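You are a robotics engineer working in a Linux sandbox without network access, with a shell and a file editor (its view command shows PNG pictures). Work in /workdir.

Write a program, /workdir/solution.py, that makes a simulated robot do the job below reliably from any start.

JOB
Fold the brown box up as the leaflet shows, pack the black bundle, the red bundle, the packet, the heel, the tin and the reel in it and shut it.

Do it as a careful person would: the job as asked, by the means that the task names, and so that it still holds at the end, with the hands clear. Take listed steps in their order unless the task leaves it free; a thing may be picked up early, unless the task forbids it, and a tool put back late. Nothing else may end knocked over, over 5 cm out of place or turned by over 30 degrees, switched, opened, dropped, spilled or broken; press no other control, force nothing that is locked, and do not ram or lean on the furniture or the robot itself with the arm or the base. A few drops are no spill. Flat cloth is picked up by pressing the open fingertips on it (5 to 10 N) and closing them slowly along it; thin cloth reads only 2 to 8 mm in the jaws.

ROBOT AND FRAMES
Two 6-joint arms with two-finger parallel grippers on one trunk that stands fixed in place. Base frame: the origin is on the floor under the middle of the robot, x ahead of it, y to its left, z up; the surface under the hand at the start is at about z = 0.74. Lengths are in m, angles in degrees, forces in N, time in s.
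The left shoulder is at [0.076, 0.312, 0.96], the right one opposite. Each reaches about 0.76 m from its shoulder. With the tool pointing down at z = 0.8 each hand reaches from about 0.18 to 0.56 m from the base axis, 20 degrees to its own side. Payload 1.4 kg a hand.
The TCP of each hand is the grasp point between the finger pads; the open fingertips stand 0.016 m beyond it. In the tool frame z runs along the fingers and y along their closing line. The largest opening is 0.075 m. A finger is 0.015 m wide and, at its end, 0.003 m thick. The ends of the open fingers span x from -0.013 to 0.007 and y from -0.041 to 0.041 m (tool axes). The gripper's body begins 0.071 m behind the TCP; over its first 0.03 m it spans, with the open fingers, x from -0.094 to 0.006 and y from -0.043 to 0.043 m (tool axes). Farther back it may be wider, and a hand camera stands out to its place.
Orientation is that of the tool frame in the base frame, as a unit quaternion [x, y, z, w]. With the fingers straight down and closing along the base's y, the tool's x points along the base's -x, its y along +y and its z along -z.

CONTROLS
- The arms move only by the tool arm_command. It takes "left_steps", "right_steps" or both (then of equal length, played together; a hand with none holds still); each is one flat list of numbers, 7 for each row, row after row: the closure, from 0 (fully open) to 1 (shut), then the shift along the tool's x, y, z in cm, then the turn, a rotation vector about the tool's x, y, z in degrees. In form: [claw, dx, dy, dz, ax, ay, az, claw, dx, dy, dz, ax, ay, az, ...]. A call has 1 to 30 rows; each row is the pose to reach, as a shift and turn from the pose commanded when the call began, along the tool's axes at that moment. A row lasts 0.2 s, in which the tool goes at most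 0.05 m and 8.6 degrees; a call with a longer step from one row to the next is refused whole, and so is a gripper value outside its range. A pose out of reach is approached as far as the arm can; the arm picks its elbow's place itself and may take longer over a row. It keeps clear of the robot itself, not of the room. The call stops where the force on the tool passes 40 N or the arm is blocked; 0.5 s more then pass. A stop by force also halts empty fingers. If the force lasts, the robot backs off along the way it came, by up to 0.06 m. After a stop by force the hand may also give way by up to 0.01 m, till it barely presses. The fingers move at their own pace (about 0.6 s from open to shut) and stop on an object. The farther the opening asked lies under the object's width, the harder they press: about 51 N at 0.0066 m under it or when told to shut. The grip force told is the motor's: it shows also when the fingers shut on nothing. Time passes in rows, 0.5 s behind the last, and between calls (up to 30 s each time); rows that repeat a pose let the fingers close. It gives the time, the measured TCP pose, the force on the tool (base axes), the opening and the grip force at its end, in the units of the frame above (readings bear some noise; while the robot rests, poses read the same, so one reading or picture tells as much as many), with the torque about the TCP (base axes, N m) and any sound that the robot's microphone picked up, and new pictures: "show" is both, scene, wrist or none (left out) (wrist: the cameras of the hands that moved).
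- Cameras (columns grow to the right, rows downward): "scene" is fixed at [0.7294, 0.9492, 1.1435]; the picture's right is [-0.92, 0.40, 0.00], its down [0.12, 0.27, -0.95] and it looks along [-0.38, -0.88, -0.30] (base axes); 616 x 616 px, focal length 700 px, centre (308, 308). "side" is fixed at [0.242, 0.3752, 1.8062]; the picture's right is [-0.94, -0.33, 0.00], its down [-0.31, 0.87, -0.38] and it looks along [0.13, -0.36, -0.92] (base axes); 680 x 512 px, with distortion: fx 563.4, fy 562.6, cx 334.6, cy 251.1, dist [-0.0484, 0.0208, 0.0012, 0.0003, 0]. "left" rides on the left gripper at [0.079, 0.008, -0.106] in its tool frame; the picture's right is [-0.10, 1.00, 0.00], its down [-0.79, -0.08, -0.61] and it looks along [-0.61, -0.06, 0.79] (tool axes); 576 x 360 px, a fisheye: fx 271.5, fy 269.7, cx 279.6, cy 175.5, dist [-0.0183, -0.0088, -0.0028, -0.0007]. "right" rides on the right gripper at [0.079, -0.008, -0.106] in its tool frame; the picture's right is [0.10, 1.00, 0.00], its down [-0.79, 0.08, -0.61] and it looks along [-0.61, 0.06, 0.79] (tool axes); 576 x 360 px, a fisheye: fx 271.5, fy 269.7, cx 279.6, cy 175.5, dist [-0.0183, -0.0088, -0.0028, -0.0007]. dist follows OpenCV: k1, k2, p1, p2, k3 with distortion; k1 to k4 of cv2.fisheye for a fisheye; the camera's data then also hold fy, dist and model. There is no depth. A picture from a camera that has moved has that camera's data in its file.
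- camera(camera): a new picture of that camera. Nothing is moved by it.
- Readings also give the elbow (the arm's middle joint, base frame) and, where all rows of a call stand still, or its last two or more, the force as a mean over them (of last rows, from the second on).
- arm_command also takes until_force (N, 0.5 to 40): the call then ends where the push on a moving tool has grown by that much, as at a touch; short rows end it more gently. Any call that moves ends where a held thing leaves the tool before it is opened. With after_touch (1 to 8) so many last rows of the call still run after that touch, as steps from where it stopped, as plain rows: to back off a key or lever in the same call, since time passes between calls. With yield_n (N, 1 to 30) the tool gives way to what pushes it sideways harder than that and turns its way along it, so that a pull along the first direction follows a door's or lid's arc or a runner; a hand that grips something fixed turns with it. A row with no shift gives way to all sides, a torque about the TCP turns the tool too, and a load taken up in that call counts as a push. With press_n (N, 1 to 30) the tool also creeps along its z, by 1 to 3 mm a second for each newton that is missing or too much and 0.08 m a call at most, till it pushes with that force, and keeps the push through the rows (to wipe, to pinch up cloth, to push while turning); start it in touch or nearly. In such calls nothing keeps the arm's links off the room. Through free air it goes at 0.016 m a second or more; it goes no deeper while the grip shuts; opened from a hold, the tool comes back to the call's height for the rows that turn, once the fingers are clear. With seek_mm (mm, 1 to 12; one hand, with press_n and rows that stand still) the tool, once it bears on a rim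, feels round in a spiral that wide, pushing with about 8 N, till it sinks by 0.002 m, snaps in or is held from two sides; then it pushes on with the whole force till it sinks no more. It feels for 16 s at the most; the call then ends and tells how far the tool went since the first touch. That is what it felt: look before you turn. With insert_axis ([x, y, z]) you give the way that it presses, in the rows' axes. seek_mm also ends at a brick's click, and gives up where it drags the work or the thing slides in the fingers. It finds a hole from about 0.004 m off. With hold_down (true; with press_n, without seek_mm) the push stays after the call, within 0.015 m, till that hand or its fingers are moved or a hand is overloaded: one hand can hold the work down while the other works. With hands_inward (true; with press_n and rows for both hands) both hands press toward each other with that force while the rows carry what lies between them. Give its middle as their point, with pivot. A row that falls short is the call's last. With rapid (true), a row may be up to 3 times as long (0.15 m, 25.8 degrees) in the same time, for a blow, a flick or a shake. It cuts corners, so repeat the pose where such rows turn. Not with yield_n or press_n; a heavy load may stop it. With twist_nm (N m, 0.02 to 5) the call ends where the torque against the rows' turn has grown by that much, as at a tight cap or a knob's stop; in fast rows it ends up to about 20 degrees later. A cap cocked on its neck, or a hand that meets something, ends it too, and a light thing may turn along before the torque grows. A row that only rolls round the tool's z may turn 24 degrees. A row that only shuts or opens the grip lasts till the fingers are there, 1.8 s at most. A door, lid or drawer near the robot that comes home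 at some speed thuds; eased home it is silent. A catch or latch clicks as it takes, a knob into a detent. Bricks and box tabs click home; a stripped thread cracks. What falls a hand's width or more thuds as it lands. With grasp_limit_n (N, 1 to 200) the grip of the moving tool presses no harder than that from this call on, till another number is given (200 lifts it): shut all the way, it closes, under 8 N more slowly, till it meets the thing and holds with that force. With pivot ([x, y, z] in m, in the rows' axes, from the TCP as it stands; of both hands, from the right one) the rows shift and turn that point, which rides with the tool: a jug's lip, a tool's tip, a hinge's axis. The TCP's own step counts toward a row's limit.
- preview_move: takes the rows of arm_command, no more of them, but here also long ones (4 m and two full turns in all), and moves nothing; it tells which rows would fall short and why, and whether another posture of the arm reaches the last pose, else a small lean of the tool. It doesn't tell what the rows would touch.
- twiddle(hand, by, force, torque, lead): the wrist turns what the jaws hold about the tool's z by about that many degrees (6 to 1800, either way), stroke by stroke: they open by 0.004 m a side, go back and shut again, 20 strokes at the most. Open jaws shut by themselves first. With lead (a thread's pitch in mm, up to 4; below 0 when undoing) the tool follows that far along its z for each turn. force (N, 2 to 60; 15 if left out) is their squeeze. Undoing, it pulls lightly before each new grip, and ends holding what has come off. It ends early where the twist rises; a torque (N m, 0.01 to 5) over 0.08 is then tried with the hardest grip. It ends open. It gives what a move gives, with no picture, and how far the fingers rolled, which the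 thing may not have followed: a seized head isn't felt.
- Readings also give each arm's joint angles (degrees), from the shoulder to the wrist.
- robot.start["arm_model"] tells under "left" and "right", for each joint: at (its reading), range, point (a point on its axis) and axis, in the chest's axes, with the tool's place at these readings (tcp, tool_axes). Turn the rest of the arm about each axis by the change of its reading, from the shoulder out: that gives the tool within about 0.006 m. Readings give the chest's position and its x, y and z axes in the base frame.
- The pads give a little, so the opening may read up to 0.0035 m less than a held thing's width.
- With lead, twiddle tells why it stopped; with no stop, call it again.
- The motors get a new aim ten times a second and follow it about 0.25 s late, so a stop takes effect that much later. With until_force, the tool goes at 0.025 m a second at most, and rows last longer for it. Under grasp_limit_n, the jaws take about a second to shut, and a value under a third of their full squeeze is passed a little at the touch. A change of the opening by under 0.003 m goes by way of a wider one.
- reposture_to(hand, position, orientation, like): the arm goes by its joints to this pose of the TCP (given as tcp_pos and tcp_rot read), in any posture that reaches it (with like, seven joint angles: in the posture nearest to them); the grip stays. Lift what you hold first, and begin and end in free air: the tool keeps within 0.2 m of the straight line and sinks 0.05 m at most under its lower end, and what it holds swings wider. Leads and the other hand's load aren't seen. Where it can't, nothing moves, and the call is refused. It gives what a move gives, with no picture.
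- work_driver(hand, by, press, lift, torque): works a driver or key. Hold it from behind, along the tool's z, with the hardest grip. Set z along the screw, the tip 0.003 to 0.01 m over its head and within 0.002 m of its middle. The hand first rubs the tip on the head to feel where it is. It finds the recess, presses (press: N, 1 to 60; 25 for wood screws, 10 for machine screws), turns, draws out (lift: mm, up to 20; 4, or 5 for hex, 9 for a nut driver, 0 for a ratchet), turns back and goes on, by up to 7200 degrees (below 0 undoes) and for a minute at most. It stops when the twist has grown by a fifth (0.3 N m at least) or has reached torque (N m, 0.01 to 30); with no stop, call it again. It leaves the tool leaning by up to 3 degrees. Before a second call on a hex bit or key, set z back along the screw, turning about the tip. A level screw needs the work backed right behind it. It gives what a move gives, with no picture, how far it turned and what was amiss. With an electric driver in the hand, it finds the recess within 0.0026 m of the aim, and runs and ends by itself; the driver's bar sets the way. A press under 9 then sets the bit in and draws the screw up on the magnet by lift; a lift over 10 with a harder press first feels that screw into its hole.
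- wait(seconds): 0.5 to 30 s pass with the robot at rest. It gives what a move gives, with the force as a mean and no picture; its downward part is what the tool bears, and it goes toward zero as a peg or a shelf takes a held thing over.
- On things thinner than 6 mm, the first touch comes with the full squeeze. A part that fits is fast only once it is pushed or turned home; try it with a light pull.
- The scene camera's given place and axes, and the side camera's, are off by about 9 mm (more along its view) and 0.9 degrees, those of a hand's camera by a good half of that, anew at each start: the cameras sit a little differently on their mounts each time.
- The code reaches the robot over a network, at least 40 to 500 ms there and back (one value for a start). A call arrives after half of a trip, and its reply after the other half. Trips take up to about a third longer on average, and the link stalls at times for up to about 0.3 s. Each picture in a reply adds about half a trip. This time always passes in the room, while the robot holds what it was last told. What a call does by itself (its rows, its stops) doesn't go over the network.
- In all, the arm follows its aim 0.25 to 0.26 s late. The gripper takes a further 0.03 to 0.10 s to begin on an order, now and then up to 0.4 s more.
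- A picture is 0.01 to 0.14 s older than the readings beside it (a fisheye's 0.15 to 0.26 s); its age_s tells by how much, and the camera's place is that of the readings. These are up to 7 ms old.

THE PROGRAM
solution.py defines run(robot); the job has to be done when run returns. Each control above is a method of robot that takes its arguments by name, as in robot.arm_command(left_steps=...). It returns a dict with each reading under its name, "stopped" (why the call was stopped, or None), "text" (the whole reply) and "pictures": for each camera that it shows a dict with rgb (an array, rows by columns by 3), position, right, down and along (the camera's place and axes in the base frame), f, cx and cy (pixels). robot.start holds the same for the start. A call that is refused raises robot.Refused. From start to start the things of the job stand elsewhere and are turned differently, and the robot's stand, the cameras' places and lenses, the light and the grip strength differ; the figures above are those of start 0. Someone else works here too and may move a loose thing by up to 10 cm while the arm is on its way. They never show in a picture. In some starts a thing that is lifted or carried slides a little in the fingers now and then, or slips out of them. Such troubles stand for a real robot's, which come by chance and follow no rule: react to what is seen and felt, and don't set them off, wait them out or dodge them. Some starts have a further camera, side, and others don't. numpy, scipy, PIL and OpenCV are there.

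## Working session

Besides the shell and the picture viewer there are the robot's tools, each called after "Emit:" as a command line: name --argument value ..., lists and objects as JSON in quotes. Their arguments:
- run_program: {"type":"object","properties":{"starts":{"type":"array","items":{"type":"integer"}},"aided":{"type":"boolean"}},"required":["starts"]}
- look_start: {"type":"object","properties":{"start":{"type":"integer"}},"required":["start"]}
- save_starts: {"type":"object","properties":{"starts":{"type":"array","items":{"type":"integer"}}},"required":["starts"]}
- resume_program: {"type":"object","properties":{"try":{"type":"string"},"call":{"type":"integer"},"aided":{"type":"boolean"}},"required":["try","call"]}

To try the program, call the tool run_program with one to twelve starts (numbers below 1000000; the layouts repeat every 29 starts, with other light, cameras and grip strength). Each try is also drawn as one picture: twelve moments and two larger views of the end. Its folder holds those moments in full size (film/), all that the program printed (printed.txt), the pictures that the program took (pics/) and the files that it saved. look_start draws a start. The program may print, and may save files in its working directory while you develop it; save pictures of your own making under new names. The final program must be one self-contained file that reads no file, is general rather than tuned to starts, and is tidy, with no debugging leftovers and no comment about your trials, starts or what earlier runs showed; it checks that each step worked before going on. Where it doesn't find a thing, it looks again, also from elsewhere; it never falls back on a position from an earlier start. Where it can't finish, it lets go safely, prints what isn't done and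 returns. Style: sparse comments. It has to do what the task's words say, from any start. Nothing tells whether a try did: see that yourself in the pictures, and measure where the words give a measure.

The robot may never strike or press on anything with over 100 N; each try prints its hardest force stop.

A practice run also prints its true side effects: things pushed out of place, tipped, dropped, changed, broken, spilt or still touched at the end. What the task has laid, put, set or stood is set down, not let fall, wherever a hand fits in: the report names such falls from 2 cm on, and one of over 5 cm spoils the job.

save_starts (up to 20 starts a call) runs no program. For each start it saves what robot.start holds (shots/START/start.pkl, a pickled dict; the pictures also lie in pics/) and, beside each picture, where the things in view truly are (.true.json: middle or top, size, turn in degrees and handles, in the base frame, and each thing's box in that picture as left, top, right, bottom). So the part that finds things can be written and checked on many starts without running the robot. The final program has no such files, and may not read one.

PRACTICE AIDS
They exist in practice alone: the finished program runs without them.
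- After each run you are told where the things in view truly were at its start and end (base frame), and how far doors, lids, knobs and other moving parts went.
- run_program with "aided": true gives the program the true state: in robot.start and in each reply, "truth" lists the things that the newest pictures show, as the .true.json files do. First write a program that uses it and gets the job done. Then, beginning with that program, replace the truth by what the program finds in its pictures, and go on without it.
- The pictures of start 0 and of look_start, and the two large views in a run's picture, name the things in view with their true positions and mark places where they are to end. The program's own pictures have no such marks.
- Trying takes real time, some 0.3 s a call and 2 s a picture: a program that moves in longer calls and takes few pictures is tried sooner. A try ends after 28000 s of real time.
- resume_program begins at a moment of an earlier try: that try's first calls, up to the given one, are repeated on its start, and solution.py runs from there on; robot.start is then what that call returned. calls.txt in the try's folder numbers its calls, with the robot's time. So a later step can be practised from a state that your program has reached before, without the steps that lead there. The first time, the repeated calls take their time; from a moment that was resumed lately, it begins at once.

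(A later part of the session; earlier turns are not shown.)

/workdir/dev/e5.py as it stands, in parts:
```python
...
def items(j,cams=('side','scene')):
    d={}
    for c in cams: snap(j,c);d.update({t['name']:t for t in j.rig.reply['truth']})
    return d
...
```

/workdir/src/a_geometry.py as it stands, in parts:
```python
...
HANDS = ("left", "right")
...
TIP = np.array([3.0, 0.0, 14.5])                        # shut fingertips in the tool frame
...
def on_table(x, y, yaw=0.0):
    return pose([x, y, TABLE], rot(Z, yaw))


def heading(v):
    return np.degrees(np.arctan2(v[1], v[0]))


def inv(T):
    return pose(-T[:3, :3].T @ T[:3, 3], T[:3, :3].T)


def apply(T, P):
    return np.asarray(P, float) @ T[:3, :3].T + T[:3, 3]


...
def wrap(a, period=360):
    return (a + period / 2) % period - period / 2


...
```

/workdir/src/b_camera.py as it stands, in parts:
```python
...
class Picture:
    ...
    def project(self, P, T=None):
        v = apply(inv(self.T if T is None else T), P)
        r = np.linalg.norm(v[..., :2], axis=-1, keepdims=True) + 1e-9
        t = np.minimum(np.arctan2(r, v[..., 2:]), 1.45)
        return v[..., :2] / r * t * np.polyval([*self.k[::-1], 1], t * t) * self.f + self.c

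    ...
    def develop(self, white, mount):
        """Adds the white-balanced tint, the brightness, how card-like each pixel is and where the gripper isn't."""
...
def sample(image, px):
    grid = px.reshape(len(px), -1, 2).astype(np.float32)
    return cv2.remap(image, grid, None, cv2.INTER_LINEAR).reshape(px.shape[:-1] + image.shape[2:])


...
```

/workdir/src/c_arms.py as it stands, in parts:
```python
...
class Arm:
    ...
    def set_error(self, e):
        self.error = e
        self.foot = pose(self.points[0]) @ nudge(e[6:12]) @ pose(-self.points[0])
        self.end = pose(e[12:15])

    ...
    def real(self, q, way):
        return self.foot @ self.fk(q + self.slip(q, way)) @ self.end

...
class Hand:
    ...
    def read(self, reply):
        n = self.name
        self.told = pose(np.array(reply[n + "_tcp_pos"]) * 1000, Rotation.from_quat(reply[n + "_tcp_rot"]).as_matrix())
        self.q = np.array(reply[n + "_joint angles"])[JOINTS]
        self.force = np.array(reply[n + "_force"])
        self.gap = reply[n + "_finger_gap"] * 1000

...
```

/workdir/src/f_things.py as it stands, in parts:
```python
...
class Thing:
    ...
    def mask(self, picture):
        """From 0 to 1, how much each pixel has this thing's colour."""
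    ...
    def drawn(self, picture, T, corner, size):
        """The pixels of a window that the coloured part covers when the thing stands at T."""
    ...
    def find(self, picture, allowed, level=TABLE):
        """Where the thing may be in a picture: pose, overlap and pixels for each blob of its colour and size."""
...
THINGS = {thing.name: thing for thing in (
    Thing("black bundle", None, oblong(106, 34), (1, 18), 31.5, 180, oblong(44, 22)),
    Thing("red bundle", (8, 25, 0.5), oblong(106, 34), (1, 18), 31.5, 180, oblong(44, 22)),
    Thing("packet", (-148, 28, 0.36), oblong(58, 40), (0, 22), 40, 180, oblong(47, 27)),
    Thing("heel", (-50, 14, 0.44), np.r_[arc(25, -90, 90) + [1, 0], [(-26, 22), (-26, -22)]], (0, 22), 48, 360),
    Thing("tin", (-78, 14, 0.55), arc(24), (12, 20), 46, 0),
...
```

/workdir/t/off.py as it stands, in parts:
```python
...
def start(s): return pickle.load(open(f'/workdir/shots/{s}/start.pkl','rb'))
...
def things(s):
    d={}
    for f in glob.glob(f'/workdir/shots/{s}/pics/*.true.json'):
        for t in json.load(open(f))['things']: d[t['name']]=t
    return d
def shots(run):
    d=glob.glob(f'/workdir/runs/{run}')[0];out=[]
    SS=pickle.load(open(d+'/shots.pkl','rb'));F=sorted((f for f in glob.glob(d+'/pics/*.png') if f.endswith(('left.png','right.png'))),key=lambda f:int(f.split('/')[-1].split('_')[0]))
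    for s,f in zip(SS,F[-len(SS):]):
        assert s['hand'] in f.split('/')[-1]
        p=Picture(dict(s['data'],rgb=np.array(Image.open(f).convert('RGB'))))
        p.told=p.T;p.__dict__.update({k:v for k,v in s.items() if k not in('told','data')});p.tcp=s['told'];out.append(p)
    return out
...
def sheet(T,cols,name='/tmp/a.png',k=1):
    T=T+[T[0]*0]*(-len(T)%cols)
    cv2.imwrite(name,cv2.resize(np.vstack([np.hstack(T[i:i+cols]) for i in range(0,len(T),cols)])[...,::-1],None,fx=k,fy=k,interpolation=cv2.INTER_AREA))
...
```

```bash
cd /workdir; cat >> t/off.py <<'EOF'
def cal_shots(s):
    B,c=pickle.load(open('/workdir/t/cal073.pkl','rb'))[s];P=shots(f'073_start{s}');st=start(s);H={h:Hand(h,st) for h in HANDS}
    for h in HANDS: H[h].mount=c[h][0];H[h].arm.set_error(c[h][1])
    for p in P:
        T=H[p.hand].arm.real(p.q,p.way);p.T=T@c[p.hand][0];p.tip=apply(T,TIP);p.develop(c[p.hand][2],c[p.hand][0])
    return B,P
YAW0={'black bundle':90,'red bundle':90,'packet':0,'heel':90,'tin':0,'reel':0}
EOF
cat > /tmp/w.py <<'EOF'
exec(open('/workdir/t/off.py').read())
import time
R={n:[] for n in THINGS};F=[]
t0=time.time();N=0
for s in (0,2,7,11,14,23):
    B,P=cal_shots(s);tr=things(s)
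    for p in P: tr.update(p.truth)
    for i,p in enumerate(P):
        for n,t in THINGS.items():
            N+=1
            c=np.array(tr[n]['centre'])*1000
            for T,ov,px in t.find(p,lambda q:150<q[0]<850 and abs(q[1])<520):
                d=T[:2,3]-c[:2]
                if np.linalg.norm(d)<30: R[n].append((ov,px,*d,wrap(heading(T[:3,0])-tr[n]['yaw']-YAW0[n],t.period or 1),s,i))
                else: F.append((n,s,i,round(ov,2),int(px),T[:2,3].round(),c.round()))
print('time',(time.time()-t0)/N)
for n,r in R.items():
    r=np.array(r);g=r[r[:,1]>400]
    print(n,len(r),len(g),'overlap',np.percentile(g[:,0],[0,10,50,90]).round(2).tolist(),'err',np.percentile(np.hypot(g[:,2],g[:,3]),[50,90,100]),'yaw',np.percentile(g[:,4],[0,10,50,90,100]))
    for x in g[(np.hypot(g[:,2],g[:,3])>6)|(g[:,0]<.6)]: print('    ',x.round(2).tolist())
for f in F: print(f)
EOF
python3 /tmp/w.py
```

```text
time 0.11896035702604997
black bundle 124 100 overlap [0.39, 0.48, 0.59, 0.71] err [ 7.7 14.9 26.8] yaw [-11.2  -4.5  -0.2   5.2  17.2]
     [0.53, 1440.23, 4.36, -2.49, 4.45, 0.0, 0.0]
     [0.53, 1677.94, 1.45, -1.6, -1.7, 0.0, 2.0]
     [0.4, 1305.86, 17.35, 2.2, 17.25, 0.0, 4.0]
     [0.55, 2835.04, 4.1, -5.18, 3.42, 0.0, 9.0]
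     [0.51, 1270.44, 4.21, -1.76, 8.03, 0.0, 10.0]
     [0.56, 5233.23, 3.86, -7.73, 4.51, 0.0, 12.0]
     [0.41, 2522.89, 0.78, -8.86, -4.26, 0.0, 15.0]
     [0.58, 1118.19, 3.23, 4.59, -0.1, 0.0, 24.0]
     [0.53, 753.14, 0.7, -3.47, -2.72, 0.0, 29.0]
     [0.57, 1128.95, 4.91, 5.85, -2.66, 0.0, 32.0]
     [0.39, 1070.48, -10.83, 10.73, -11.17, 2.0, 0.0]
     [0.64, 564.2, -7.27, 9.32, -2.98, 2.0, 1.0]
     [0.48, 1404.59, -1.88, 4.99, -1.45, 2.0, 2.0]
     [0.39, 1533.44, -2.93, 12.32, -9.64, 2.0, 4.0]
     [0.63, 2679.25, -6.19, 5.09, -4.58, 2.0, 9.0]
     [0.71, 623.39, -6.87, 13.16, -0.48, 2.0, 23.0]
     [0.73, 1253.91, -1.52, 7.03, -3.04, 2.0, 25.0]
     [0.75, 886.28, -0.86, 8.06, -4.64, 2.0, 29.0]
     [0.67, 1010.22, -3.32, 9.2, -2.47, 2.0, 34.0]
     [0.55, 676.14, 1.35, -8.13, 2.49, 7.0, 4.0]
     [0.58, 716.97, 10.0, -8.74, 2.43, 7.0, 6.0]
     [0.47, 411.75, 0.22, 0.58, -7.35, 7.0, 10.0]
     [0.51, 1306.27, -0.09, -0.21, -4.79, 7.0, 11.0]
     [0.61, 864.18, 4.14, -5.31, 1.41, 7.0, 12.0]
     [0.59, 1146.9, 9.31, -5.98, 0.39, 7.0, 13.0]
     [0.52, 834.74, 1.58, -2.6, 1.92, 7.0, 14.0]
     [0.55, 2150.7, 6.1, -4.46, 1.86, 7.0, 16.0]
     [0.55, 1713.49, 3.71, -3.82, 2.89, 7.0, 18.0]
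     [0.57, 763.79, -5.51, -2.97, 4.93, 7.0, 22.0]
     [0.47, 492.66, 8.94, -1.79, 1.41, 7.0, 25.0]
     [0.53, 1020.5, 5.88, -1.37, -0.64, 7.0, 26.0]
     [0.59, 491.38, 3.31, -5.48, 4.99, 7.0, 27.0]
     [0.54, 1014.73, 11.72, -5.75, -0.19, 7.0, 32.0]
     [0.53, 1230.71, 3.79, -3.65, -0.13, 7.0, 33.0]
     [0.42, 727.75, -4.39, -5.61, 3.46, 7.0, 35.0]
     [0.58, 521.88, -14.27, -21.66, 7.55, 7.0, 36.0]
     [0.42, 1044.26, -7.78, 8.97, 0.45, 11.0, 0.0]
     [0.64, 634.36, -7.07, 14.94, -3.19, 11.0, 1.0]
     [0.52, 1639.3, -3.4, 6.82, 4.49, 11.0, 2.0]
     [0.49, 1276.56, -4.7, 7.67, 3.46, 11.0, 4.0]
     [0.64, 494.94, -4.73, 10.51, -4.79, 11.0, 5.0]
     [0.51, 1525.49, -3.16, 7.93, 4.94, 11.0, 6.0]
     [0.67, 527.45, -5.43, 6.89, -2.68, 11.0, 7.0]
     [0.51, 1205.23, -2.64, 13.31, 11.14, 11.0, 10.0]
     [0.63, 3282.7, -8.66, 9.51, -2.17, 11.0, 11.0]
     [0.51, 4491.71, -4.19, 9.87, 0.39, 11.0, 13.0]
     [0.49, 3519.13, -13.61, 11.61, -0.63, 11.0, 14.0]
     [0.49, 425.29, -11.66, 24.18, -3.13, 11.0, 21.0]
     [0.51, 1555.75, -5.45, 7.56, 4.43, 11.0, 22.0]
     [0.71, 1402.66, -1.71, 18.79, -0.18, 11.0, 24.0]
     [0.71, 1494.7, 0.62, 14.1, -0.57, 11.0, 25.0]
     [0.73, 2098.47, -3.26, 12.2, -1.14, 11.0, 26.0]
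     [0.74, 906.17, -2.95, 14.21, -3.19, 11.0, 27.0]
     [0.79, 928.39, -6.63, 10.16, -2.11, 11.0, 28.0]
     [0.7, 1421.79, -3.4, 11.95, -1.2, 11.0, 29.0]
     [0.68, 1239.25, -2.77, 7.85, -2.17, 11.0, 31.0]
     [0.71, 2035.43, -1.96, 8.43, 0.84, 11.0, 32.0]
     [0.81, 442.63, -6.08, 15.25, -4.22, 11.0, 34.0]
     [0.69, 509.77, -2.45, 18.95, -3.65, 11.0, 37.0]
     [0.59, 1342.4, -1.8, -7.5, -3.55, 14.0, 2.0]
     [0.52, 1381.17, -1.41, -4.13, -4.06, 14.0, 4.0]
     [0.59, 547.72, 1.93, -10.52, 0.1, 14.0, 7.0]
     [0.53, 3612.98, -2.11, -4.86, -1.95, 14.0, 8.0]
     [0.57, 4756.63, 0.61, -4.28, 1.12, 14.0, 9.0]
     [0.52, 1782.51, 1.53, -3.52, 2.14, 14.0, 10.0]
     [0.64, 2947.62, -3.21, -7.89, -5.02, 14.0, 15.0]
     [0.59, 1235.69, 3.8, -3.1, -0.99, 14.0, 29.0]
     [0.57, 980.18, 4.86, -9.65, -0.87, 14.0, 31.0]
     [0.62, 544.92, 7.07, 2.42, 0.1, 14.0, 37.0]
     [0.45, 1435.33, 4.15, 1.44, -2.97, 23.0, 0.0]
     [0.64, 869.11, 3.38, 8.42, 5.28, 23.0, 1.0]
     [0.5, 1244.29, 4.82, 4.81, -3.42, 23.0, 4.0]
     [0.65, 639.17, 5.51, 4.62, 3.69, 23.0, 5.0]
     [0.52, 1492.44, 5.68, 4.49, -4.51, 23.0, 6.0]
     [0.43, 3779.35, 10.9, 3.09, 3.17, 23.0, 9.0]
     [0.6, 2219.97, 3.18, 1.82, -2.91, 23.0, 15.0]
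     [0.62, 4650.02, 2.92, 6.1, -3.42, 23.0, 21.0]
     [0.52, 1496.44, 4.25, 0.97, -3.99, 23.0, 22.0]
     [0.74, 914.23, 1.11, 10.21, 4.71, 23.0, 23.0]
     [0.68, 2654.2, 3.69, 9.81, 3.23, 23.0, 24.0]
     [0.57, 1744.61, 5.21, 5.55, 5.22, 23.0, 25.0]
     [0.64, 1561.47, 5.15, 8.93, 4.77, 23.0, 29.0]
     [0.64, 1398.99, 8.45, 3.49, 4.2, 23.0, 31.0]
     [0.5, 408.93, 1.47, 6.13, 8.81, 23.0, 33.0]
     [0.73, 2218.88, 6.65, 8.89, 5.22, 23.0, 34.0]
     [0.75, 1089.03, 5.53, 3.11, 3.17, 23.0, 36.0]
     [0.67, 667.23, 7.05, 13.66, 5.28, 23.0, 37.0]
red bundle 79 60 overlap [0.34, 0.41, 0.49, 0.65] err [ 9.4 18.7 27.4] yaw [-12.5  -6.1   1.    5.7  18.9]
     [0.82, 592.49, -4.33, -5.88, 4.98, 0.0, 1.0]
     [0.49, 1231.15, -3.34, 0.78, -4.24, 0.0, 3.0]
     [0.44, 1491.49, 2.89, -3.21, -2.19, 0.0, 5.0]
     [0.65, 643.13, -6.2, -15.11, 3.95, 0.0, 8.0]
     [0.77, 567.16, -0.96, -7.67, 1.39, 0.0, 10.0]
     [0.65, 1014.51, -1.81, -9.32, 5.04, 0.0, 19.0]
     [0.63, 561.71, -3.22, -9.69, 1.9, 0.0, 21.0]
     [0.61, 2288.18, -2.91, -6.24, 1.9, 0.0, 23.0]
     [0.7, 1023.34, -4.99, -8.08, 4.46, 0.0, 30.0]
     [0.34, 453.83, -0.68, 1.83, 6.13, 2.0, 0.0]
     [0.51, 1443.79, -4.04, 3.55, 4.14, 2.0, 3.0]
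     [0.43, 1284.82, 3.43, 2.06, -2.0, 2.0, 5.0]
     [0.43, 1269.4, 3.11, -1.54, 2.16, 2.0, 10.0]
     [0.41, 544.15, 2.8, -0.57, 2.1, 2.0, 12.0]
     [0.45, 896.16, 1.84, 6.25, 0.62, 2.0, 14.0]
     [0.43, 654.63, -0.86, 2.34, -6.1, 2.0, 16.0]
     [0.39, 929.73, -0.86, 4.13, 0.62, 2.0, 19.0]
     [0.49, 4083.24, 2.34, 3.89, -3.54, 2.0, 23.0]
     [0.42, 3370.4, 0.54, 5.99, -1.04, 2.0, 24.0]
     [0.6, 2959.28, -5.71, 6.29, 4.14, 2.0, 30.0]
     [0.41, 1447.49, -15.11, -6.91, 18.93, 7.0, 3.0]
     [0.42, 586.82, -17.23, 11.34, 13.81, 7.0, 10.0]
     [0.48, 598.13, -1.74, -6.63, -6.16, 7.0, 16.0]
     [0.48, 607.9, 0.43, -18.52, -6.61, 7.0, 19.0]
     [0.52, 777.29, -12.24, 4.75, 5.67, 7.0, 24.0]
     [0.43, 518.4, -0.87, 8.13, 2.84, 11.0, 0.0]
     [0.44, 1575.47, 5.8, 7.82, -0.29, 11.0, 1.0]
     [0.45, 1419.49, 1.48, 5.37, 3.81, 11.0, 3.0]
     [0.4, 1469.27, 13.81, 10.13, -12.52, 11.0, 5.0]
     [0.48, 418.63, 1.69, 10.89, -0.23, 11.0, 6.0]
     [0.5, 474.44, 8.14, 4.94, -4.39, 11.0, 8.0]
     [0.5, 1129.54, 4.75, -0.14, 0.74, 11.0, 9.0]
     [0.49, 1241.93, 5.78, 3.4, 1.82, 11.0, 10.0]
     [0.55, 663.43, 5.5, -0.93, -0.29, 11.0, 12.0]
     [0.57, 1037.73, 3.31, 4.26, 2.78, 11.0, 14.0]
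     [0.57, 623.31, 5.92, 2.44, 3.3, 11.0, 16.0]
     [0.54, 936.81, 5.44, -3.96, 1.82, 11.0, 19.0]
     [0.48, 408.38, 4.91, 1.6, 0.74, 11.0, 22.0]
     [0.38, 2665.62, 6.66, 6.5, 3.35, 11.0, 24.0]
     [0.57, 517.14, -9.7, -19.14, -0.56, 14.0, 9.0]
     [0.6, 486.39, -5.49, -20.43, 6.1, 14.0, 10.0]
     [0.57, 566.92, -3.75, -24.38, 3.08, 14.0, 11.0]
     [0.58, 413.38, -9.54, -25.68, 6.1, 14.0, 13.0]
     [0.46, 403.39, -9.01, -14.85, 3.02, 14.0, 16.0]
     [0.54, 504.39, -13.77, -11.62, -1.01, 14.0, 20.0]
     [0.63, 1089.62, -9.75, -6.74, -7.73, 14.0, 23.0]
     [0.61, 915.96, -7.33, -12.73, -4.14, 14.0, 25.0]
     [0.49, 658.53, -11.43, -14.59, 8.66, 14.0, 26.0]
     [0.76, 453.62, -10.25, -8.33, -8.3, 14.0, 27.0]
     [0.58, 1571.25, -9.5, -7.6, -6.65, 14.0, 28.0]
     [0.49, 1311.12, -11.54, -17.24, -3.57, 14.0, 29.0]
     [0.35, 468.61, 10.57, -4.25, -4.45, 23.0, 9.0]
     [0.45, 620.37, 14.94, -6.18, -5.47, 23.0, 11.0]
     [0.43, 542.38, 12.23, 4.82, -3.42, 23.0, 14.0]
     [0.45, 501.64, 6.21, -1.41, -2.97, 23.0, 16.0]
     [0.44, 705.64, 14.6, -2.56, -3.48, 23.0, 17.0]
     [0.48, 2701.76, 7.43, 9.75, -1.43, 23.0, 23.0]
     [0.38, 1277.35, 8.3, 11.97, 1.19, 23.0, 24.0]
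packet 136 86 overlap [0.39, 0.51, 0.65, 0.75] err [ 8.7 14.8 21.6] yaw [-27.2  -8.4  -0.9   8.9  23.1]
     [0.47, 564.89, 5.4, -4.24, -6.53, 0.0, 0.0]
     [0.49, 814.69, 1.67, -1.19, -0.86, 0.0, 2.0]
     [0.42, 609.88, 6.48, -2.18, -3.29, 0.0, 4.0]
     [0.51, 734.88, 6.44, -0.28, -0.36, 0.0, 6.0]
     [0.73, 867.42, 6.91, -0.16, -7.34, 0.0, 10.0]
     [0.64, 458.39, 5.13, 4.95, -3.6, 0.0, 24.0]
     [0.62, 487.36, 6.85, -2.88, -9.46, 0.0, 25.0]
     [0.69, 625.85, 8.06, 2.95, 3.18, 0.0, 26.0]
     [0.62, 524.66, 1.0, -6.76, 6.11, 0.0, 29.0]
     [0.72, 470.64, 11.55, 5.34, 1.56, 0.0, 32.0]
     [0.66, 402.64, 6.52, 7.26, 1.26, 0.0, 34.0]
     [0.51, 728.0, 0.33, 6.44, -2.53, 2.0, 2.0]
     [0.51, 438.75, 4.39, 6.09, -12.24, 2.0, 4.0]
     [0.56, 493.86, 5.5, 4.59, -12.24, 2.0, 6.0]
     [0.67, 864.99, 3.0, 9.63, 4.25, 2.0, 14.0]
     [0.71, 1515.78, 1.78, 7.71, -2.22, 2.0, 15.0]
     [0.55, 516.12, 3.52, 3.96, -9.5, 2.0, 22.0]
     [0.69, 469.9, 11.67, 18.2, -17.59, 2.0, 26.0]
     [0.67, 470.63, 4.0, 6.15, 23.06, 2.0, 32.0]
     [0.39, 639.75, -1.15, -3.94, 1.58, 7.0, 0.0]
     [0.44, 566.46, -1.07, -2.86, -4.89, 7.0, 2.0]
     [0.39, 689.45, 1.96, -2.34, -4.89, 7.0, 4.0]
     [0.46, 857.37, 5.1, -2.75, -6.51, 7.0, 6.0]
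     [0.65, 632.12, 1.43, -6.32, -1.85, 7.0, 9.0]
     [0.53, 678.53, -3.16, -4.45, 12.1, 7.0, 14.0]
     [0.47, 720.55, -3.94, -1.77, -6.51, 7.0, 22.0]
     [0.64, 908.87, 5.42, 7.14, -4.08, 7.0, 24.0]
     [0.62, 577.87, 0.56, 8.79, 1.89, 7.0, 27.0]
     [0.67, 1215.12, 6.39, 3.23, 3.81, 7.0, 32.0]
     [0.6, 516.64, 0.16, 14.13, -2.73, 11.0, 2.0]
     [0.76, 493.6, 5.17, 15.61, 6.67, 11.0, 13.0]
     [0.72, 904.84, -2.7, 16.45, -1.42, 11.0, 15.0]
     [0.68, 562.41, 1.58, 12.3, 16.38, 11.0, 32.0]
     [0.66, 527.61, -2.82, 13.29, -17.29, 11.0, 33.0]
     [0.67, 409.89, -2.34, 17.77, 22.85, 11.0, 34.0]
     [0.54, 513.7, 1.61, -8.96, -6.6, 14.0, 0.0]
     [0.58, 696.94, -0.82, -8.86, -3.06, 14.0, 2.0]
     [0.54, 563.68, -1.22, -10.4, 3.42, 14.0, 4.0]
     [0.59, 677.46, -0.76, -8.54, 3.11, 14.0, 6.0]
     [0.82, 422.36, -0.9, -11.03, -7.41, 14.0, 8.0]
     [0.77, 702.9, 0.77, -11.82, -4.17, 14.0, 9.0]
     [0.73, 1674.22, 0.42, -10.98, -1.44, 14.0, 11.0]
     [0.74, 1530.49, 2.22, -11.49, -4.98, 14.0, 13.0]
     [0.76, 1793.91, -0.52, -9.64, -1.44, 14.0, 15.0]
     [0.73, 2012.4, 0.53, -10.16, -3.36, 14.0, 18.0]
     [0.78, 580.87, -1.1, -9.91, -0.93, 14.0, 20.0]
     [0.59, 673.23, 1.05, -12.82, 3.11, 14.0, 22.0]
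     [0.73, 1232.97, 6.1, -2.71, 2.61, 14.0, 26.0]
     [0.75, 814.41, 5.34, -3.56, 5.54, 14.0, 28.0]
     [0.67, 550.88, 5.69, -13.87, -1.44, 14.0, 31.0]
     [0.78, 570.18, 5.87, -7.39, 1.49, 14.0, 32.0]
     [0.7, 875.91, 1.59, -9.65, 7.97, 14.0, 34.0]
     [0.64, 842.17, -3.68, -11.46, 5.84, 14.0, 35.0]
     [0.73, 454.12, 2.11, -10.05, 12.82, 14.0, 36.0]
     [0.59, 647.63, 4.06, 10.02, 11.14, 23.0, 12.0]
     [0.67, 902.15, 11.12, 6.4, 9.01, 23.0, 13.0]
     [0.59, 878.92, 5.39, 12.45, 1.43, 23.0, 14.0]
     [0.58, 1338.58, 9.16, 7.91, 3.85, 23.0, 16.0]
     [0.58, 1369.15, 7.93, 9.39, 7.09, 23.0, 18.0]
     [0.57, 833.69, 4.64, 6.41, 10.83, 23.0, 20.0]
     [0.61, 520.65, 6.83, 8.79, 8.71, 23.0, 21.0]
     [0.69, 656.88, 13.02, 9.73, -13.94, 23.0, 25.0]
     [0.69, 1030.13, 9.34, 11.31, -7.17, 23.0, 26.0]
     [0.61, 501.6, 8.97, 9.91, -4.24, 23.0, 27.0]
     [0.73, 618.2, 12.39, 13.34, -0.19, 23.0, 28.0]
     [0.65, 946.78, 11.01, 11.02, 5.98, 23.0, 31.0]
     [0.69, 1101.63, 7.61, 7.32, -6.66, 23.0, 32.0]
     [0.67, 963.38, 9.7, 10.79, 0.62, 23.0, 33.0]
     [0.72, 714.64, 12.93, 13.64, -7.17, 23.0, 34.0]
     [0.64, 702.15, 6.47, 10.63, -9.4, 23.0, 35.0]
heel 117 72 overlap [0.73, 0.77, 0.82, 0.9] err [12.  18.4 26.8] yaw [-180.  -169.    33.1  177.5  179.8]
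     [0.79, 673.86, 5.24, -3.87, 165.78, 0.0, 1.0]
     [0.82, 1190.1, 5.46, -3.75, -177.86, 0.0, 3.0]
     [0.81, 776.35, 9.61, 0.6, 178.33, 0.0, 5.0]
     [0.81, 909.15, 8.24, -4.15, -179.35, 0.0, 7.0]
     [0.82, 843.87, 10.27, -15.71, -95.85, 0.0, 11.0]
     [0.77, 618.89, 8.51, -15.78, -92.69, 0.0, 13.0]
     [0.83, 495.3, 10.76, -1.2, 38.12, 0.0, 16.0]
     [0.76, 594.87, 8.25, -13.02, 79.96, 0.0, 19.0]
     [0.78, 639.36, 3.56, -11.39, -94.18, 0.0, 20.0]
     [0.86, 1831.65, 8.0, -7.43, -87.49, 0.0, 26.0]
     [0.82, 926.38, 7.81, -0.58, 177.49, 0.0, 37.0]
     [0.8, 539.11, 8.92, 10.06, -89.51, 2.0, 1.0]
     [0.81, 671.88, 7.66, 9.12, -80.96, 2.0, 5.0]
     [0.82, 747.36, 6.95, 8.62, -81.15, 2.0, 7.0]
     [0.88, 447.57, 11.52, -1.93, 115.59, 2.0, 11.0]
     [0.88, 531.36, 13.71, -4.0, 62.22, 2.0, 13.0]
     [0.83, 914.38, 6.5, 7.11, 70.59, 2.0, 17.0]
     [0.79, 629.11, 7.42, 6.19, -51.86, 2.0, 19.0]
     [0.79, 657.11, -1.03, 8.5, 66.41, 2.0, 20.0]
     [0.93, 1128.25, 3.13, 7.23, -170.96, 2.0, 30.0]
     [0.82, 757.86, 7.28, 10.91, -79.1, 2.0, 37.0]
     [0.87, 487.41, 0.97, -26.75, -87.71, 7.0, 9.0]
     [0.73, 409.36, 8.6, -22.5, 29.53, 7.0, 12.0]
     [0.77, 568.85, 0.45, -9.08, 116.55, 7.0, 14.0]
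     [0.82, 803.64, 8.3, -21.81, -80.37, 7.0, 17.0]
     [0.93, 1339.43, -4.47, -7.7, -170.37, 7.0, 27.0]
     [0.83, 694.4, 9.6, 14.22, -162.82, 11.0, 1.0]
     [0.83, 1288.13, 5.08, 10.85, 172.92, 11.0, 3.0]
     [0.82, 857.17, 10.09, 11.57, -164.49, 11.0, 5.0]
     [0.84, 998.14, 14.41, 11.57, -84.34, 11.0, 7.0]
     [0.85, 900.63, 12.01, 6.25, 71.39, 11.0, 11.0]
     [0.77, 409.85, 17.44, 1.32, -43.53, 11.0, 12.0]
     [0.81, 645.12, 9.42, 14.58, 33.08, 11.0, 13.0]
     [0.82, 695.87, 11.42, 6.91, -163.65, 11.0, 16.0]
     [0.83, 606.38, 14.03, 2.16, 74.74, 11.0, 19.0]
     [0.81, 662.11, 6.98, 12.76, 33.08, 11.0, 20.0]
     [0.81, 1681.19, 4.68, 13.04, 80.59, 11.0, 26.0]
     [0.86, 2269.17, 6.34, 9.46, 178.12, 11.0, 29.0]
     [0.89, 3017.85, 6.21, 12.0, 173.94, 11.0, 30.0]
     [0.83, 1028.37, 11.56, 14.38, -81.83, 11.0, 37.0]
     [0.77, 855.94, -12.81, -9.49, 84.37, 14.0, 1.0]
     [0.82, 1514.95, -8.33, -10.65, 175.02, 14.0, 3.0]
     [0.82, 1052.89, -3.84, -7.9, -168.06, 14.0, 5.0]
     [0.85, 1217.11, -2.99, -7.71, -90.61, 14.0, 7.0]
     [0.83, 669.86, -9.88, -9.98, 8.22, 14.0, 9.0]
     [0.82, 668.09, -1.25, -14.56, -167.22, 14.0, 10.0]
     [0.85, 852.62, -2.01, -19.3, -175.59, 14.0, 11.0]
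     [0.74, 418.11, -5.61, -8.78, -169.08, 14.0, 12.0]
     [0.82, 597.87, -4.57, -16.93, -165.55, 14.0, 13.0]
     [0.83, 658.61, -6.07, -14.79, 179.39, 14.0, 14.0]
     [0.82, 603.39, -8.77, -16.72, 176.88, 14.0, 16.0]
     [0.91, 480.31, 0.01, -13.06, -87.26, 14.0, 17.0]
     [0.81, 600.86, -5.97, -12.76, 17.61, 14.0, 19.0]
     [0.82, 1267.15, -4.84, -7.29, 19.47, 14.0, 25.0]
     [0.85, 1977.0, -10.0, -12.32, 176.88, 14.0, 26.0]
     [0.81, 2412.38, -9.3, -4.85, 24.49, 14.0, 28.0]
     [0.84, 3047.71, -8.74, -14.52, -179.96, 14.0, 29.0]
     [0.92, 4654.69, -11.26, -11.12, 179.2, 14.0, 30.0]
     [0.9, 841.55, -8.68, -11.58, 176.04, 14.0, 37.0]
     [0.9, 622.38, 7.27, 4.25, -174.45, 23.0, 1.0]
     [0.81, 1252.91, 7.09, 3.47, 169.0, 23.0, 3.0]
tin 126 46 overlap [0.42, 0.84, 0.89, 0.93] err [ 6.1 14.2 16. ] yaw [0. 0. 0. 0. 0.]
     [0.91, 543.35, -0.47, -10.7, 0.0, 0.0, 9.0]
     [0.91, 569.61, 1.75, -5.78, 0.0, 0.0, 10.0]
     [0.92, 629.11, 2.92, -7.45, 0.0, 0.0, 17.0]
     [0.88, 552.62, 0.48, 7.07, 0.0, 2.0, 1.0]
     [0.93, 544.36, 5.82, -5.2, 0.0, 2.0, 11.0]
     [0.88, 409.37, 1.46, 5.94, 0.0, 2.0, 16.0]
< truncated lines 289-450 >
...array([456., 185., 750.]))
('black bundle', 11, 5, np.float32(0.72), 14, array([ 451., -357.]), array([456., 185., 750.]))
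('black bundle', 11, 6, np.float32(0.89), 232, array([544., 372.]), array([456., 185., 750.]))
('black bundle', 11, 6, np.float32(0.31), 836, array([225., -19.]), array([456., 185., 750.]))
('black bundle', 11, 7, np.float32(0.56), 235, array([478., 419.]), array([456., 185., 750.]))
('black bundle', 11, 8, np.float32(0.51), 3492, array([172., 153.]), array([456., 185., 750.]))
('black bundle', 11, 8, np.float32(0.49), 2983, array([385., 362.]), array([456., 185., 750.]))
('black bundle', 11, 8, np.float32(0.36), 393, array([343.,  86.]), array([456., 185., 750.]))
('black bundle', 11, 8, np.float32(0.39), 99, array([514., 282.]), array([456., 185., 750.]))
('black bundle', 11, 8, np.float32(0.56), 0, array([486., 230.]), array([456., 185., 750.]))
('black bundle', 11, 8, np.float32(0.66), 40, array([719., 298.]), array([456., 185., 750.]))
('black bundle', 11, 9, np.float32(0.54), 1630, array([388., 359.]), array([456., 185., 750.]))
('black bundle', 11, 9, np.float32(0.65), 49, array([670., 390.]), array([456., 185., 750.]))
('black bundle', 11, 10, np.float32(0.68), 0, array([601., 237.]), array([456., 185., 750.]))
('black bundle', 11, 11, np.float32(0.69), 69, array([752., 300.]), array([456., 185., 750.]))
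('black bundle', 11, 13, np.float32(0.65), 1952, array([424., 361.]), array([456., 185., 750.]))
('black bundle', 11, 13, np.float32(0.33), 2732, array([484.,  70.]), array([456., 185., 750.]))
('black bundle', 11, 14, np.float32(0.53), 1010, array([506., 365.]), array([456., 185., 750.]))
('black bundle', 11, 14, np.float32(0.34), 947, array([528.,  25.]), array([456., 185., 750.]))
('black bundle', 11, 14, np.float32(0.74), 0, array([780., 232.]), array([456., 185., 750.]))
('black bundle', 11, 15, np.float32(0.76), 1351, array([555., 366.]), array([456., 185., 750.]))
('black bundle', 11, 15, np.float32(0.41), 3297, array([506., 159.]), array([456., 185., 750.]))
('black bundle', 11, 15, np.float32(0.52), 702, array([865.,  73.]), array([456., 185., 750.]))
('black bundle', 11, 17, np.float32(0.87), 675, array([204.,  29.]), array([456., 185., 750.]))
('tin', 11, 17, np.float32(0.74), 0, array([ 528., -498.]), array([ 740., -229.,  750.]))
('black bundle', 11, 18, np.float32(0.43), 0, array([ 653., -195.]), array([456., 185., 750.]))
('heel', 11, 19, np.float32(0.39), 133, array([ 228., -543.]), array([ 566., -228.,  751.]))
('black bundle', 11, 21, np.float32(0.75), 320, array([ 170., -451.]), array([456., 185., 750.]))
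('black bundle', 11, 22, np.float32(0.32), 609, array([236., -42.]), array([456., 185., 750.]))
('black bundle', 11, 23, np.float32(0.51), 1832, array([129., -93.]), array([456., 185., 750.]))
('black bundle', 11, 23, np.float32(0.68), 11, array([ 782., -253.]), array([456., 185., 750.]))
('red bundle', 11, 23, np.float32(0.65), 957, array([ 404., -239.]), array([ 347., -236.,  750.]))
('tin', 11, 23, np.float32(0.71), 114, array([ 501., -500.]), array([ 740., -229.,  750.]))
('black bundle', 11, 24, np.float32(0.43), 285, array([386., 371.]), array([456., 185., 750.]))
('black bundle', 11, 24, np.float32(0.66), 46, array([ 723., -384.]), array([456., 185., 750.]))
('tin', 11, 24, np.float32(0.62), 306, array([ 478., -489.]), array([ 740., -229.,  750.]))
('black bundle', 11, 25, np.float32(0.42), 859, array([393., 346.]), array([456., 185., 750.]))
('black bundle', 11, 25, np.float32(0.79), 0, array([ 642., -222.]), array([456., 185., 750.]))
('packet', 11, 25, np.float32(0.72), 99, array([745., 188.]), array([728., 161., 751.]))
('black bundle', 11, 26, np.float32(0.52), 738, array([476., 345.]), array([456., 185., 750.]))
('black bundle', 11, 26, np.float32(0.76), 79, array([ 833., -294.]), array([456., 185., 750.]))
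('black bundle', 11, 27, np.float32(0.43), 278, array([383., 484.]), array([456., 185., 750.]))
('black bundle', 11, 27, np.float32(0.42), 244, array([491., 371.]), array([456., 185., 750.]))
('red bundle', 11, 27, np.float32(0.55), 2563, array([ 345., -287.]), array([ 347., -236.,  750.]))
('tin', 11, 28, np.float32(0.77), 187, array([ 517., -495.]), array([ 740., -229.,  750.]))
('black bundle', 11, 29, np.float32(0.78), 0, array([ 827., -201.]), array([456., 185., 750.]))
('red bundle', 11, 30, np.float32(0.7), 1583, array([ 343., -283.]), array([ 347., -236.,  750.]))
('black bundle', 11, 31, np.float32(0.37), 279, array([536., 445.]), array([456., 185., 750.]))
('black bundle', 11, 32, np.float32(0.45), 5018, array([333.,   5.]), array([456., 185., 750.]))
('black bundle', 11, 32, np.float32(0.53), 782, array([460., 363.]), array([456., 185., 750.]))
('black bundle', 11, 33, np.float32(0.65), 7, array([697., 312.]), array([456., 185., 750.]))
('black bundle', 11, 35, np.float32(0.39), 3711, array([188., -81.]), array([456., 185., 750.]))
('black bundle', 11, 35, np.float32(0.59), 0, array([494., 263.]), array([456., 185., 750.]))
('black bundle', 11, 36, np.float32(0.43), 134, array([409., 469.]), array([456., 185., 750.]))
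('black bundle', 11, 37, np.float32(0.64), 205, array([490., 464.]), array([456., 185., 750.]))
('black bundle', 14, 0, np.float32(0.62), 746, array([254., 172.]), array([310., 175., 750.]))
('black bundle', 14, 0, np.float32(0.34), 1175, array([424., 409.]), array([310., 175., 750.]))
('black bundle', 14, 1, np.float32(0.37), 336, array([431., 345.]), array([310., 175., 750.]))
('black bundle', 14, 2, np.float32(0.43), 1724, array([349., 276.]), array([310., 175., 750.]))
('black bundle', 14, 4, np.float32(0.44), 834, array([463., 306.]), array([310., 175., 750.]))
('black bundle', 14, 4, np.float32(0.48), 1563, array([244., 278.]), array([310., 175., 750.]))
('black bundle', 14, 4, np.float32(0.37), 401, array([789., -76.]), array([310., 175., 750.]))
('red bundle', 14, 5, np.float32(0.36), 30, array([ 552., -398.]), array([ 593., -351.,  750.]))
('black bundle', 14, 6, np.float32(0.68), 202, array([313., 223.]), array([310., 175., 750.]))
('black bundle', 14, 6, np.float32(0.43), 239, array([ 800., -103.]), array([310., 175., 750.]))
('black bundle', 14, 8, np.float32(0.36), 2599, array([404., 271.]), array([310., 175., 750.]))
('black bundle', 14, 8, np.float32(0.65), 12, array([725., 255.]), array([310., 175., 750.]))
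('black bundle', 14, 9, np.float32(0.41), 674, array([382., 401.]), array([310., 175., 750.]))
('black bundle', 14, 9, np.float32(0.7), 33, array([673., 336.]), array([310., 175., 750.]))
('black bundle', 14, 10, np.float32(0.77), 39, array([625., 225.]), array([310., 175., 750.]))
('black bundle', 14, 11, np.float32(0.66), 666, array([841., -56.]), array([310., 175., 750.]))
('black bundle', 14, 11, np.float32(0.76), 86, array([790., 260.]), array([310., 175., 750.]))
('black bundle', 14, 12, np.float32(0.75), 2656, array([257., 167.]), array([310., 175., 750.]))
('black bundle', 14, 12, np.float32(0.47), 3799, array([395., 263.]), array([310., 175., 750.]))
('black bundle', 14, 12, np.float32(0.51), 343, array([856., -73.]), array([310., 175., 750.]))
('black bundle', 14, 13, np.float32(0.52), 3027, array([410., 294.]), array([310., 175., 750.]))
('black bundle', 14, 13, np.float32(0.31), 2232, array([490.,  51.]), array([310., 175., 750.]))
('black bundle', 14, 14, np.float32(0.8), 0, array([778., 191.]), array([310., 175., 750.]))
('black bundle', 14, 15, np.float32(0.62), 1025, array([395., 306.]), array([310., 175., 750.]))
('black bundle', 14, 16, np.float32(0.44), 938, array([808., -65.]), array([310., 175., 750.]))
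('black bundle', 14, 18, np.float32(0.36), 198, array([834., -60.]), array([310., 175., 750.]))
('black bundle', 14, 18, np.float32(0.62), 20, array([ 664., -283.]), array([310., 175., 750.]))
('black bundle', 14, 21, np.float32(0.5), 296, array([859., -88.]), array([310., 175., 750.]))
('black bundle', 14, 22, np.float32(0.59), 235, array([321., 210.]), array([310., 175., 750.]))
('black bundle', 14, 22, np.float32(0.43), 234, array([ 807., -108.]), array([310., 175., 750.]))
('black bundle', 14, 23, np.float32(0.68), 0, array([ 689., -253.]), array([310., 175., 750.]))
('black bundle', 14, 24, np.float32(0.65), 7, array([ 682., -371.]), array([310., 175., 750.]))
('black bundle', 14, 25, np.float32(0.73), 0, array([ 628., -233.]), array([310., 175., 750.]))
('black bundle', 14, 26, np.float32(0.42), 768, array([459., 307.]), array([310., 175., 750.]))
('black bundle', 14, 26, np.float32(0.59), 676, array([844., -28.]), array([310., 175., 750.]))
('black bundle', 14, 26, np.float32(0.77), 87, array([ 799., -300.]), array([310., 175., 750.]))
('black bundle', 14, 27, np.float32(0.42), 214, array([400., 412.]), array([310., 175., 750.]))
('black bundle', 14, 27, np.float32(0.48), 35, array([869.,   3.]), array([310., 175., 750.]))
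('black bundle', 14, 28, np.float32(0.45), 432, array([852., -13.]), array([310., 175., 750.]))
('black bundle', 14, 29, np.float32(0.76), 0, array([ 776., -207.]), array([310., 175., 750.]))
('black bundle', 14, 30, np.float32(0.78), 39, array([794.,  -1.]), array([310., 175., 750.]))
('black bundle', 14, 31, np.float32(0.46), 959, array([811., -18.]), array([310., 175., 750.]))
('black bundle', 14, 32, np.float32(0.64), 289, array([842., -26.]), array([310., 175., 750.]))
('black bundle', 14, 32, np.float32(0.41), 816, array([468., 302.]), array([310., 175., 750.]))
('black bundle', 14, 33, np.float32(0.66), 0, array([621., 242.]), array([310., 175., 750.]))
('packet', 23, 0, np.float32(0.32), 0, array([593.,  42.]), array([610.,  76., 751.]))
('black bundle', 23, 1, np.float32(0.38), 405, array([428., 335.]), array([298., 128., 750.]))
('red bundle', 23, 1, np.float32(0.45), 729, array([ 483., -371.]), array([ 415., -344.,  750.]))
('red bundle', 23, 3, np.float32(0.57), 387, array([ 436., -391.]), array([ 415., -344.,  750.]))
('black bundle', 23, 4, np.float32(0.45), 1305, array([514., 290.]), array([298., 128., 750.]))
('black bundle', 23, 4, np.float32(0.53), 157, array([ 808., -444.]), array([298., 128., 750.]))
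('black bundle', 23, 5, np.float32(0.55), 337, array([477., 267.]), array([298., 128., 750.]))
('black bundle', 23, 6, np.float32(0.49), 697, array([500., 282.]), array([298., 128., 750.]))
('red bundle', 23, 6, np.float32(0.4), 148, array([ 440., -398.]), array([ 415., -344.,  750.]))
('black bundle', 23, 7, np.float32(0.56), 338, array([483., 298.]), array([298., 128., 750.]))
('black bundle', 23, 8, np.float32(0.48), 2232, array([119.,  71.]), array([298., 128., 750.]))
('black bundle', 23, 8, np.float32(0.38), 2359, array([382., 269.]), array([298., 128., 750.]))
('black bundle', 23, 8, np.float32(0.69), 0, array([683., 212.]), array([298., 128., 750.]))
('black bundle', 23, 9, np.float32(0.52), 2735, array([387., 262.]), array([298., 128., 750.]))
('black bundle', 23, 9, np.float32(0.74), 33, array([692., 311.]), array([298., 128., 750.]))
('black bundle', 23, 10, np.float32(0.65), 962, array([258., 110.]), array([298., 128., 750.]))
('black bundle', 23, 10, np.float32(0.66), 1175, array([350., 261.]), array([298., 128., 750.]))
('black bundle', 23, 10, np.float32(0.77), 78, array([674., 231.]), array([298., 128., 750.]))
('black bundle', 23, 11, np.float32(0.8), 1276, array([447., 257.]), array([298., 128., 750.]))
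('black bundle', 23, 11, np.float32(0.73), 92, array([833., 260.]), array([298., 128., 750.]))
('black bundle', 23, 12, np.float32(0.41), 518, array([267., 111.]), array([298., 128., 750.]))
('black bundle', 23, 12, np.float32(0.48), 4539, array([399., 232.]), array([298., 128., 750.]))
('black bundle', 23, 13, np.float32(0.48), 4561, array([419., 260.]), array([298., 128., 750.]))
('black bundle', 23, 14, np.float32(0.49), 3621, array([504., 263.]), array([298., 128., 750.]))
('black bundle', 23, 14, np.float32(0.82), 44, array([804., 193.]), array([298., 128., 750.]))
('black bundle', 23, 15, np.float32(0.42), 4230, array([400., 249.]), array([298., 128., 750.]))
('black bundle', 23, 15, np.float32(0.37), 4857, array([492., 247.]), array([298., 128., 750.]))
('black bundle', 23, 15, np.float32(0.55), 646, array([862.,  -4.]), array([298., 128., 750.]))
('black bundle', 23, 18, np.float32(0.45), 2127, array([289., 177.]), array([298., 128., 750.]))
('black bundle', 23, 18, np.float32(0.74), 52, array([ 620., -262.]), array([298., 128., 750.]))
('black bundle', 23, 20, np.float32(0.64), 2088, array([273., 179.]), array([298., 128., 750.]))
('black bundle', 23, 20, np.float32(0.38), 52, array([351., -81.]), array([298., 128., 750.]))
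('black bundle', 23, 20, np.float32(0.85), 0, array([ 417., -204.]), array([298., 128., 750.]))
('black bundle', 23, 22, np.float32(0.65), 557, array([505., 283.]), array([298., 128., 750.]))
('red bundle', 23, 22, np.float32(0.4), 121, array([ 448., -413.]), array([ 415., -344.,  750.]))
('black bundle', 23, 23, np.float32(0.7), 11, array([ 745., -232.]), array([298., 128., 750.]))
('black bundle', 23, 24, np.float32(0.5), 995, array([386., 265.]), array([298., 128., 750.]))
('black bundle', 23, 24, np.float32(0.71), 6, array([ 674., -307.]), array([298., 128., 750.]))
('black bundle', 23, 25, np.float32(0.56), 1185, array([358., 259.]), array([298., 128., 750.]))
('black bundle', 23, 25, np.float32(0.79), 72, array([ 652., -235.]), array([298., 128., 750.]))
('black bundle', 23, 26, np.float32(0.58), 1044, array([459., 267.]), array([298., 128., 750.]))
('black bundle', 23, 26, np.float32(0.33), 3507, array([ 525., -184.]), array([298., 128., 750.]))
('black bundle', 23, 26, np.float32(0.76), 112, array([ 830., -272.]), array([298., 128., 750.]))
('black bundle', 23, 27, np.float32(0.49), 907, array([345., 157.]), array([298., 128., 750.]))
('black bundle', 23, 27, np.float32(0.51), 471, array([370., 270.]), array([298., 128., 750.]))
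('black bundle', 23, 27, np.float32(0.43), 736, array([400., 229.]), array([298., 128., 750.]))
('black bundle', 23, 28, np.float32(0.54), 156, array([407., 231.]), array([298., 128., 750.]))
('red bundle', 23, 28, np.float32(0.61), 192, array([ 412., -392.]), array([ 415., -344.,  750.]))
('black bundle', 23, 29, np.float32(0.36), 743, array([502., 262.]), array([298., 128., 750.]))
('black bundle', 23, 29, np.float32(0.77), 64, array([ 838., -210.]), array([298., 128., 750.]))
('black bundle', 23, 31, np.float32(0.44), 545, array([531., 265.]), array([298., 128., 750.]))
('black bundle', 23, 32, np.float32(0.39), 2861, array([347., -47.]), array([298., 128., 750.]))
('black bundle', 23, 32, np.float32(0.56), 1127, array([456., 262.]), array([298., 128., 750.]))
('black bundle', 23, 33, np.float32(0.67), 78, array([702., 352.]), array([298., 128., 750.]))
('black bundle', 23, 34, np.float32(0.71), 100, array([438., 263.]), array([298., 128., 750.]))
('black bundle', 23, 36, np.float32(0.47), 17, array([450., 372.]), array([298., 128., 750.]))
('black bundle', 23, 37, np.float32(0.56), 340, array([490., 325.]), array([298., 128., 750.]))
```

```bash
cd /workdir; cat > /tmp/u.py <<'EOF'
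exec(open('/workdir/t/off.py').read())
T=[]
for s,i,n in ((0,12,'black bundle'),(11,13,'black bundle'),(2,0,'black bundle'),(2,23,'red bundle'),(11,24,'red bundle'),(7,0,'packet'),(14,15,'packet'),(14,30,'heel')):
    B,P=cal_shots(s);p=P[i];t=THINGS[n];tr=things(s);tr.update(p.truth);c=np.array(tr[n]['centre'])*1000
    m=t.mask(p);f=t.find(p,lambda q:np.linalg.norm(q[:2]-c[:2])<45);f=max(f,key=lambda r:r[2])
    d=t.drawn(p,f[0],np.array([0,0]),np.array([576,360]))
    u=p.project(c).astype(int);r=int(np.clip(t.radius*1.4*271/np.linalg.norm(c-p.T[:3,3]),20,90))
    im=np.pad(p.rgb,((99,99),(99,99),(0,0)));mm=np.pad(np.uint8(np.dstack([m*p.free,d,d*0])*255),((99,99),(99,99),(0,0)))
    for a in (im,mm): T.append(cv2.resize(a[u[1]+99-r:u[1]+99+r,u[0]+99-r:u[0]+99+r],(240,240),interpolation=cv2.INTER_CUBIC))
sheet(T,4)
EOF
python3 /tmp/u.py
```

```text
(no output)
```

View /tmp/a.png

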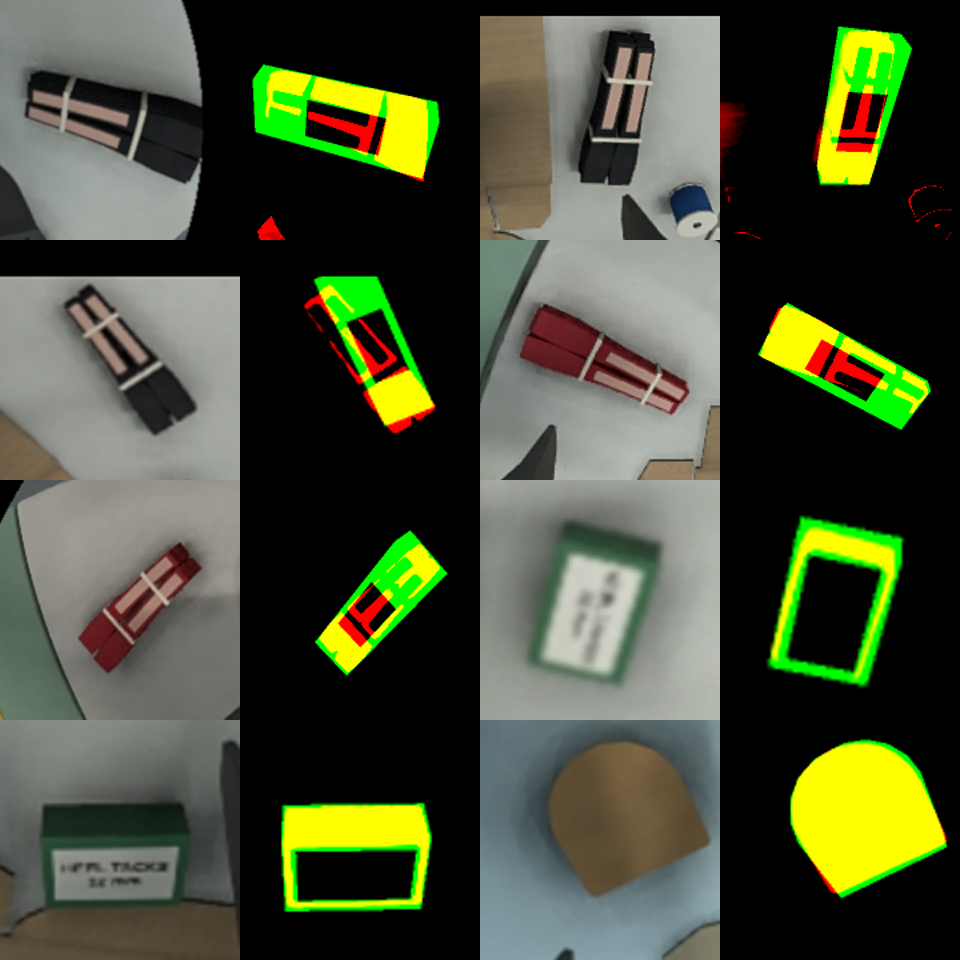

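```bash
cd /workdir; cat > /tmp/u.py <<'EOF'
exec(open('/workdir/t/off.py').read())
T=[]
for s,i,n in ((0,12,'black bundle'),(11,13,'black bundle'),(2,23,'red bundle'),(11,24,'red bundle'),(14,30,'heel'),(11,30,'heel')):
    B,P=cal_shots(s);p=P[i];tr=things(s);tr.update(p.truth);c=np.array(tr[n]['centre'])*1000;b=tr['brown box']
    Bt=on_table(b['centre'][0]*1000,b['centre'][1]*1000,b['yaw']+90);M=B@inv(Bt)@on_table(*c[:2],tr[n]['yaw']+YAW0[n])
    g=np.stack(np.meshgrid(np.arange(-70,70,.25),np.arange(35,-35,-.25),[19 if 'bundle' in n else 22]),-1)[:,:,0]
    im=sample(p.rgb,p.project(apply(M,g))).copy()
    im[20::40,::4]=255;im[::4,::40]=255;im[140,:]=(0,255,0);im[:,280]=(0,255,0);T.append(im)
sheet(T,2)
EOF
python3 /tmp/u.py
```

```text
(no output)
```

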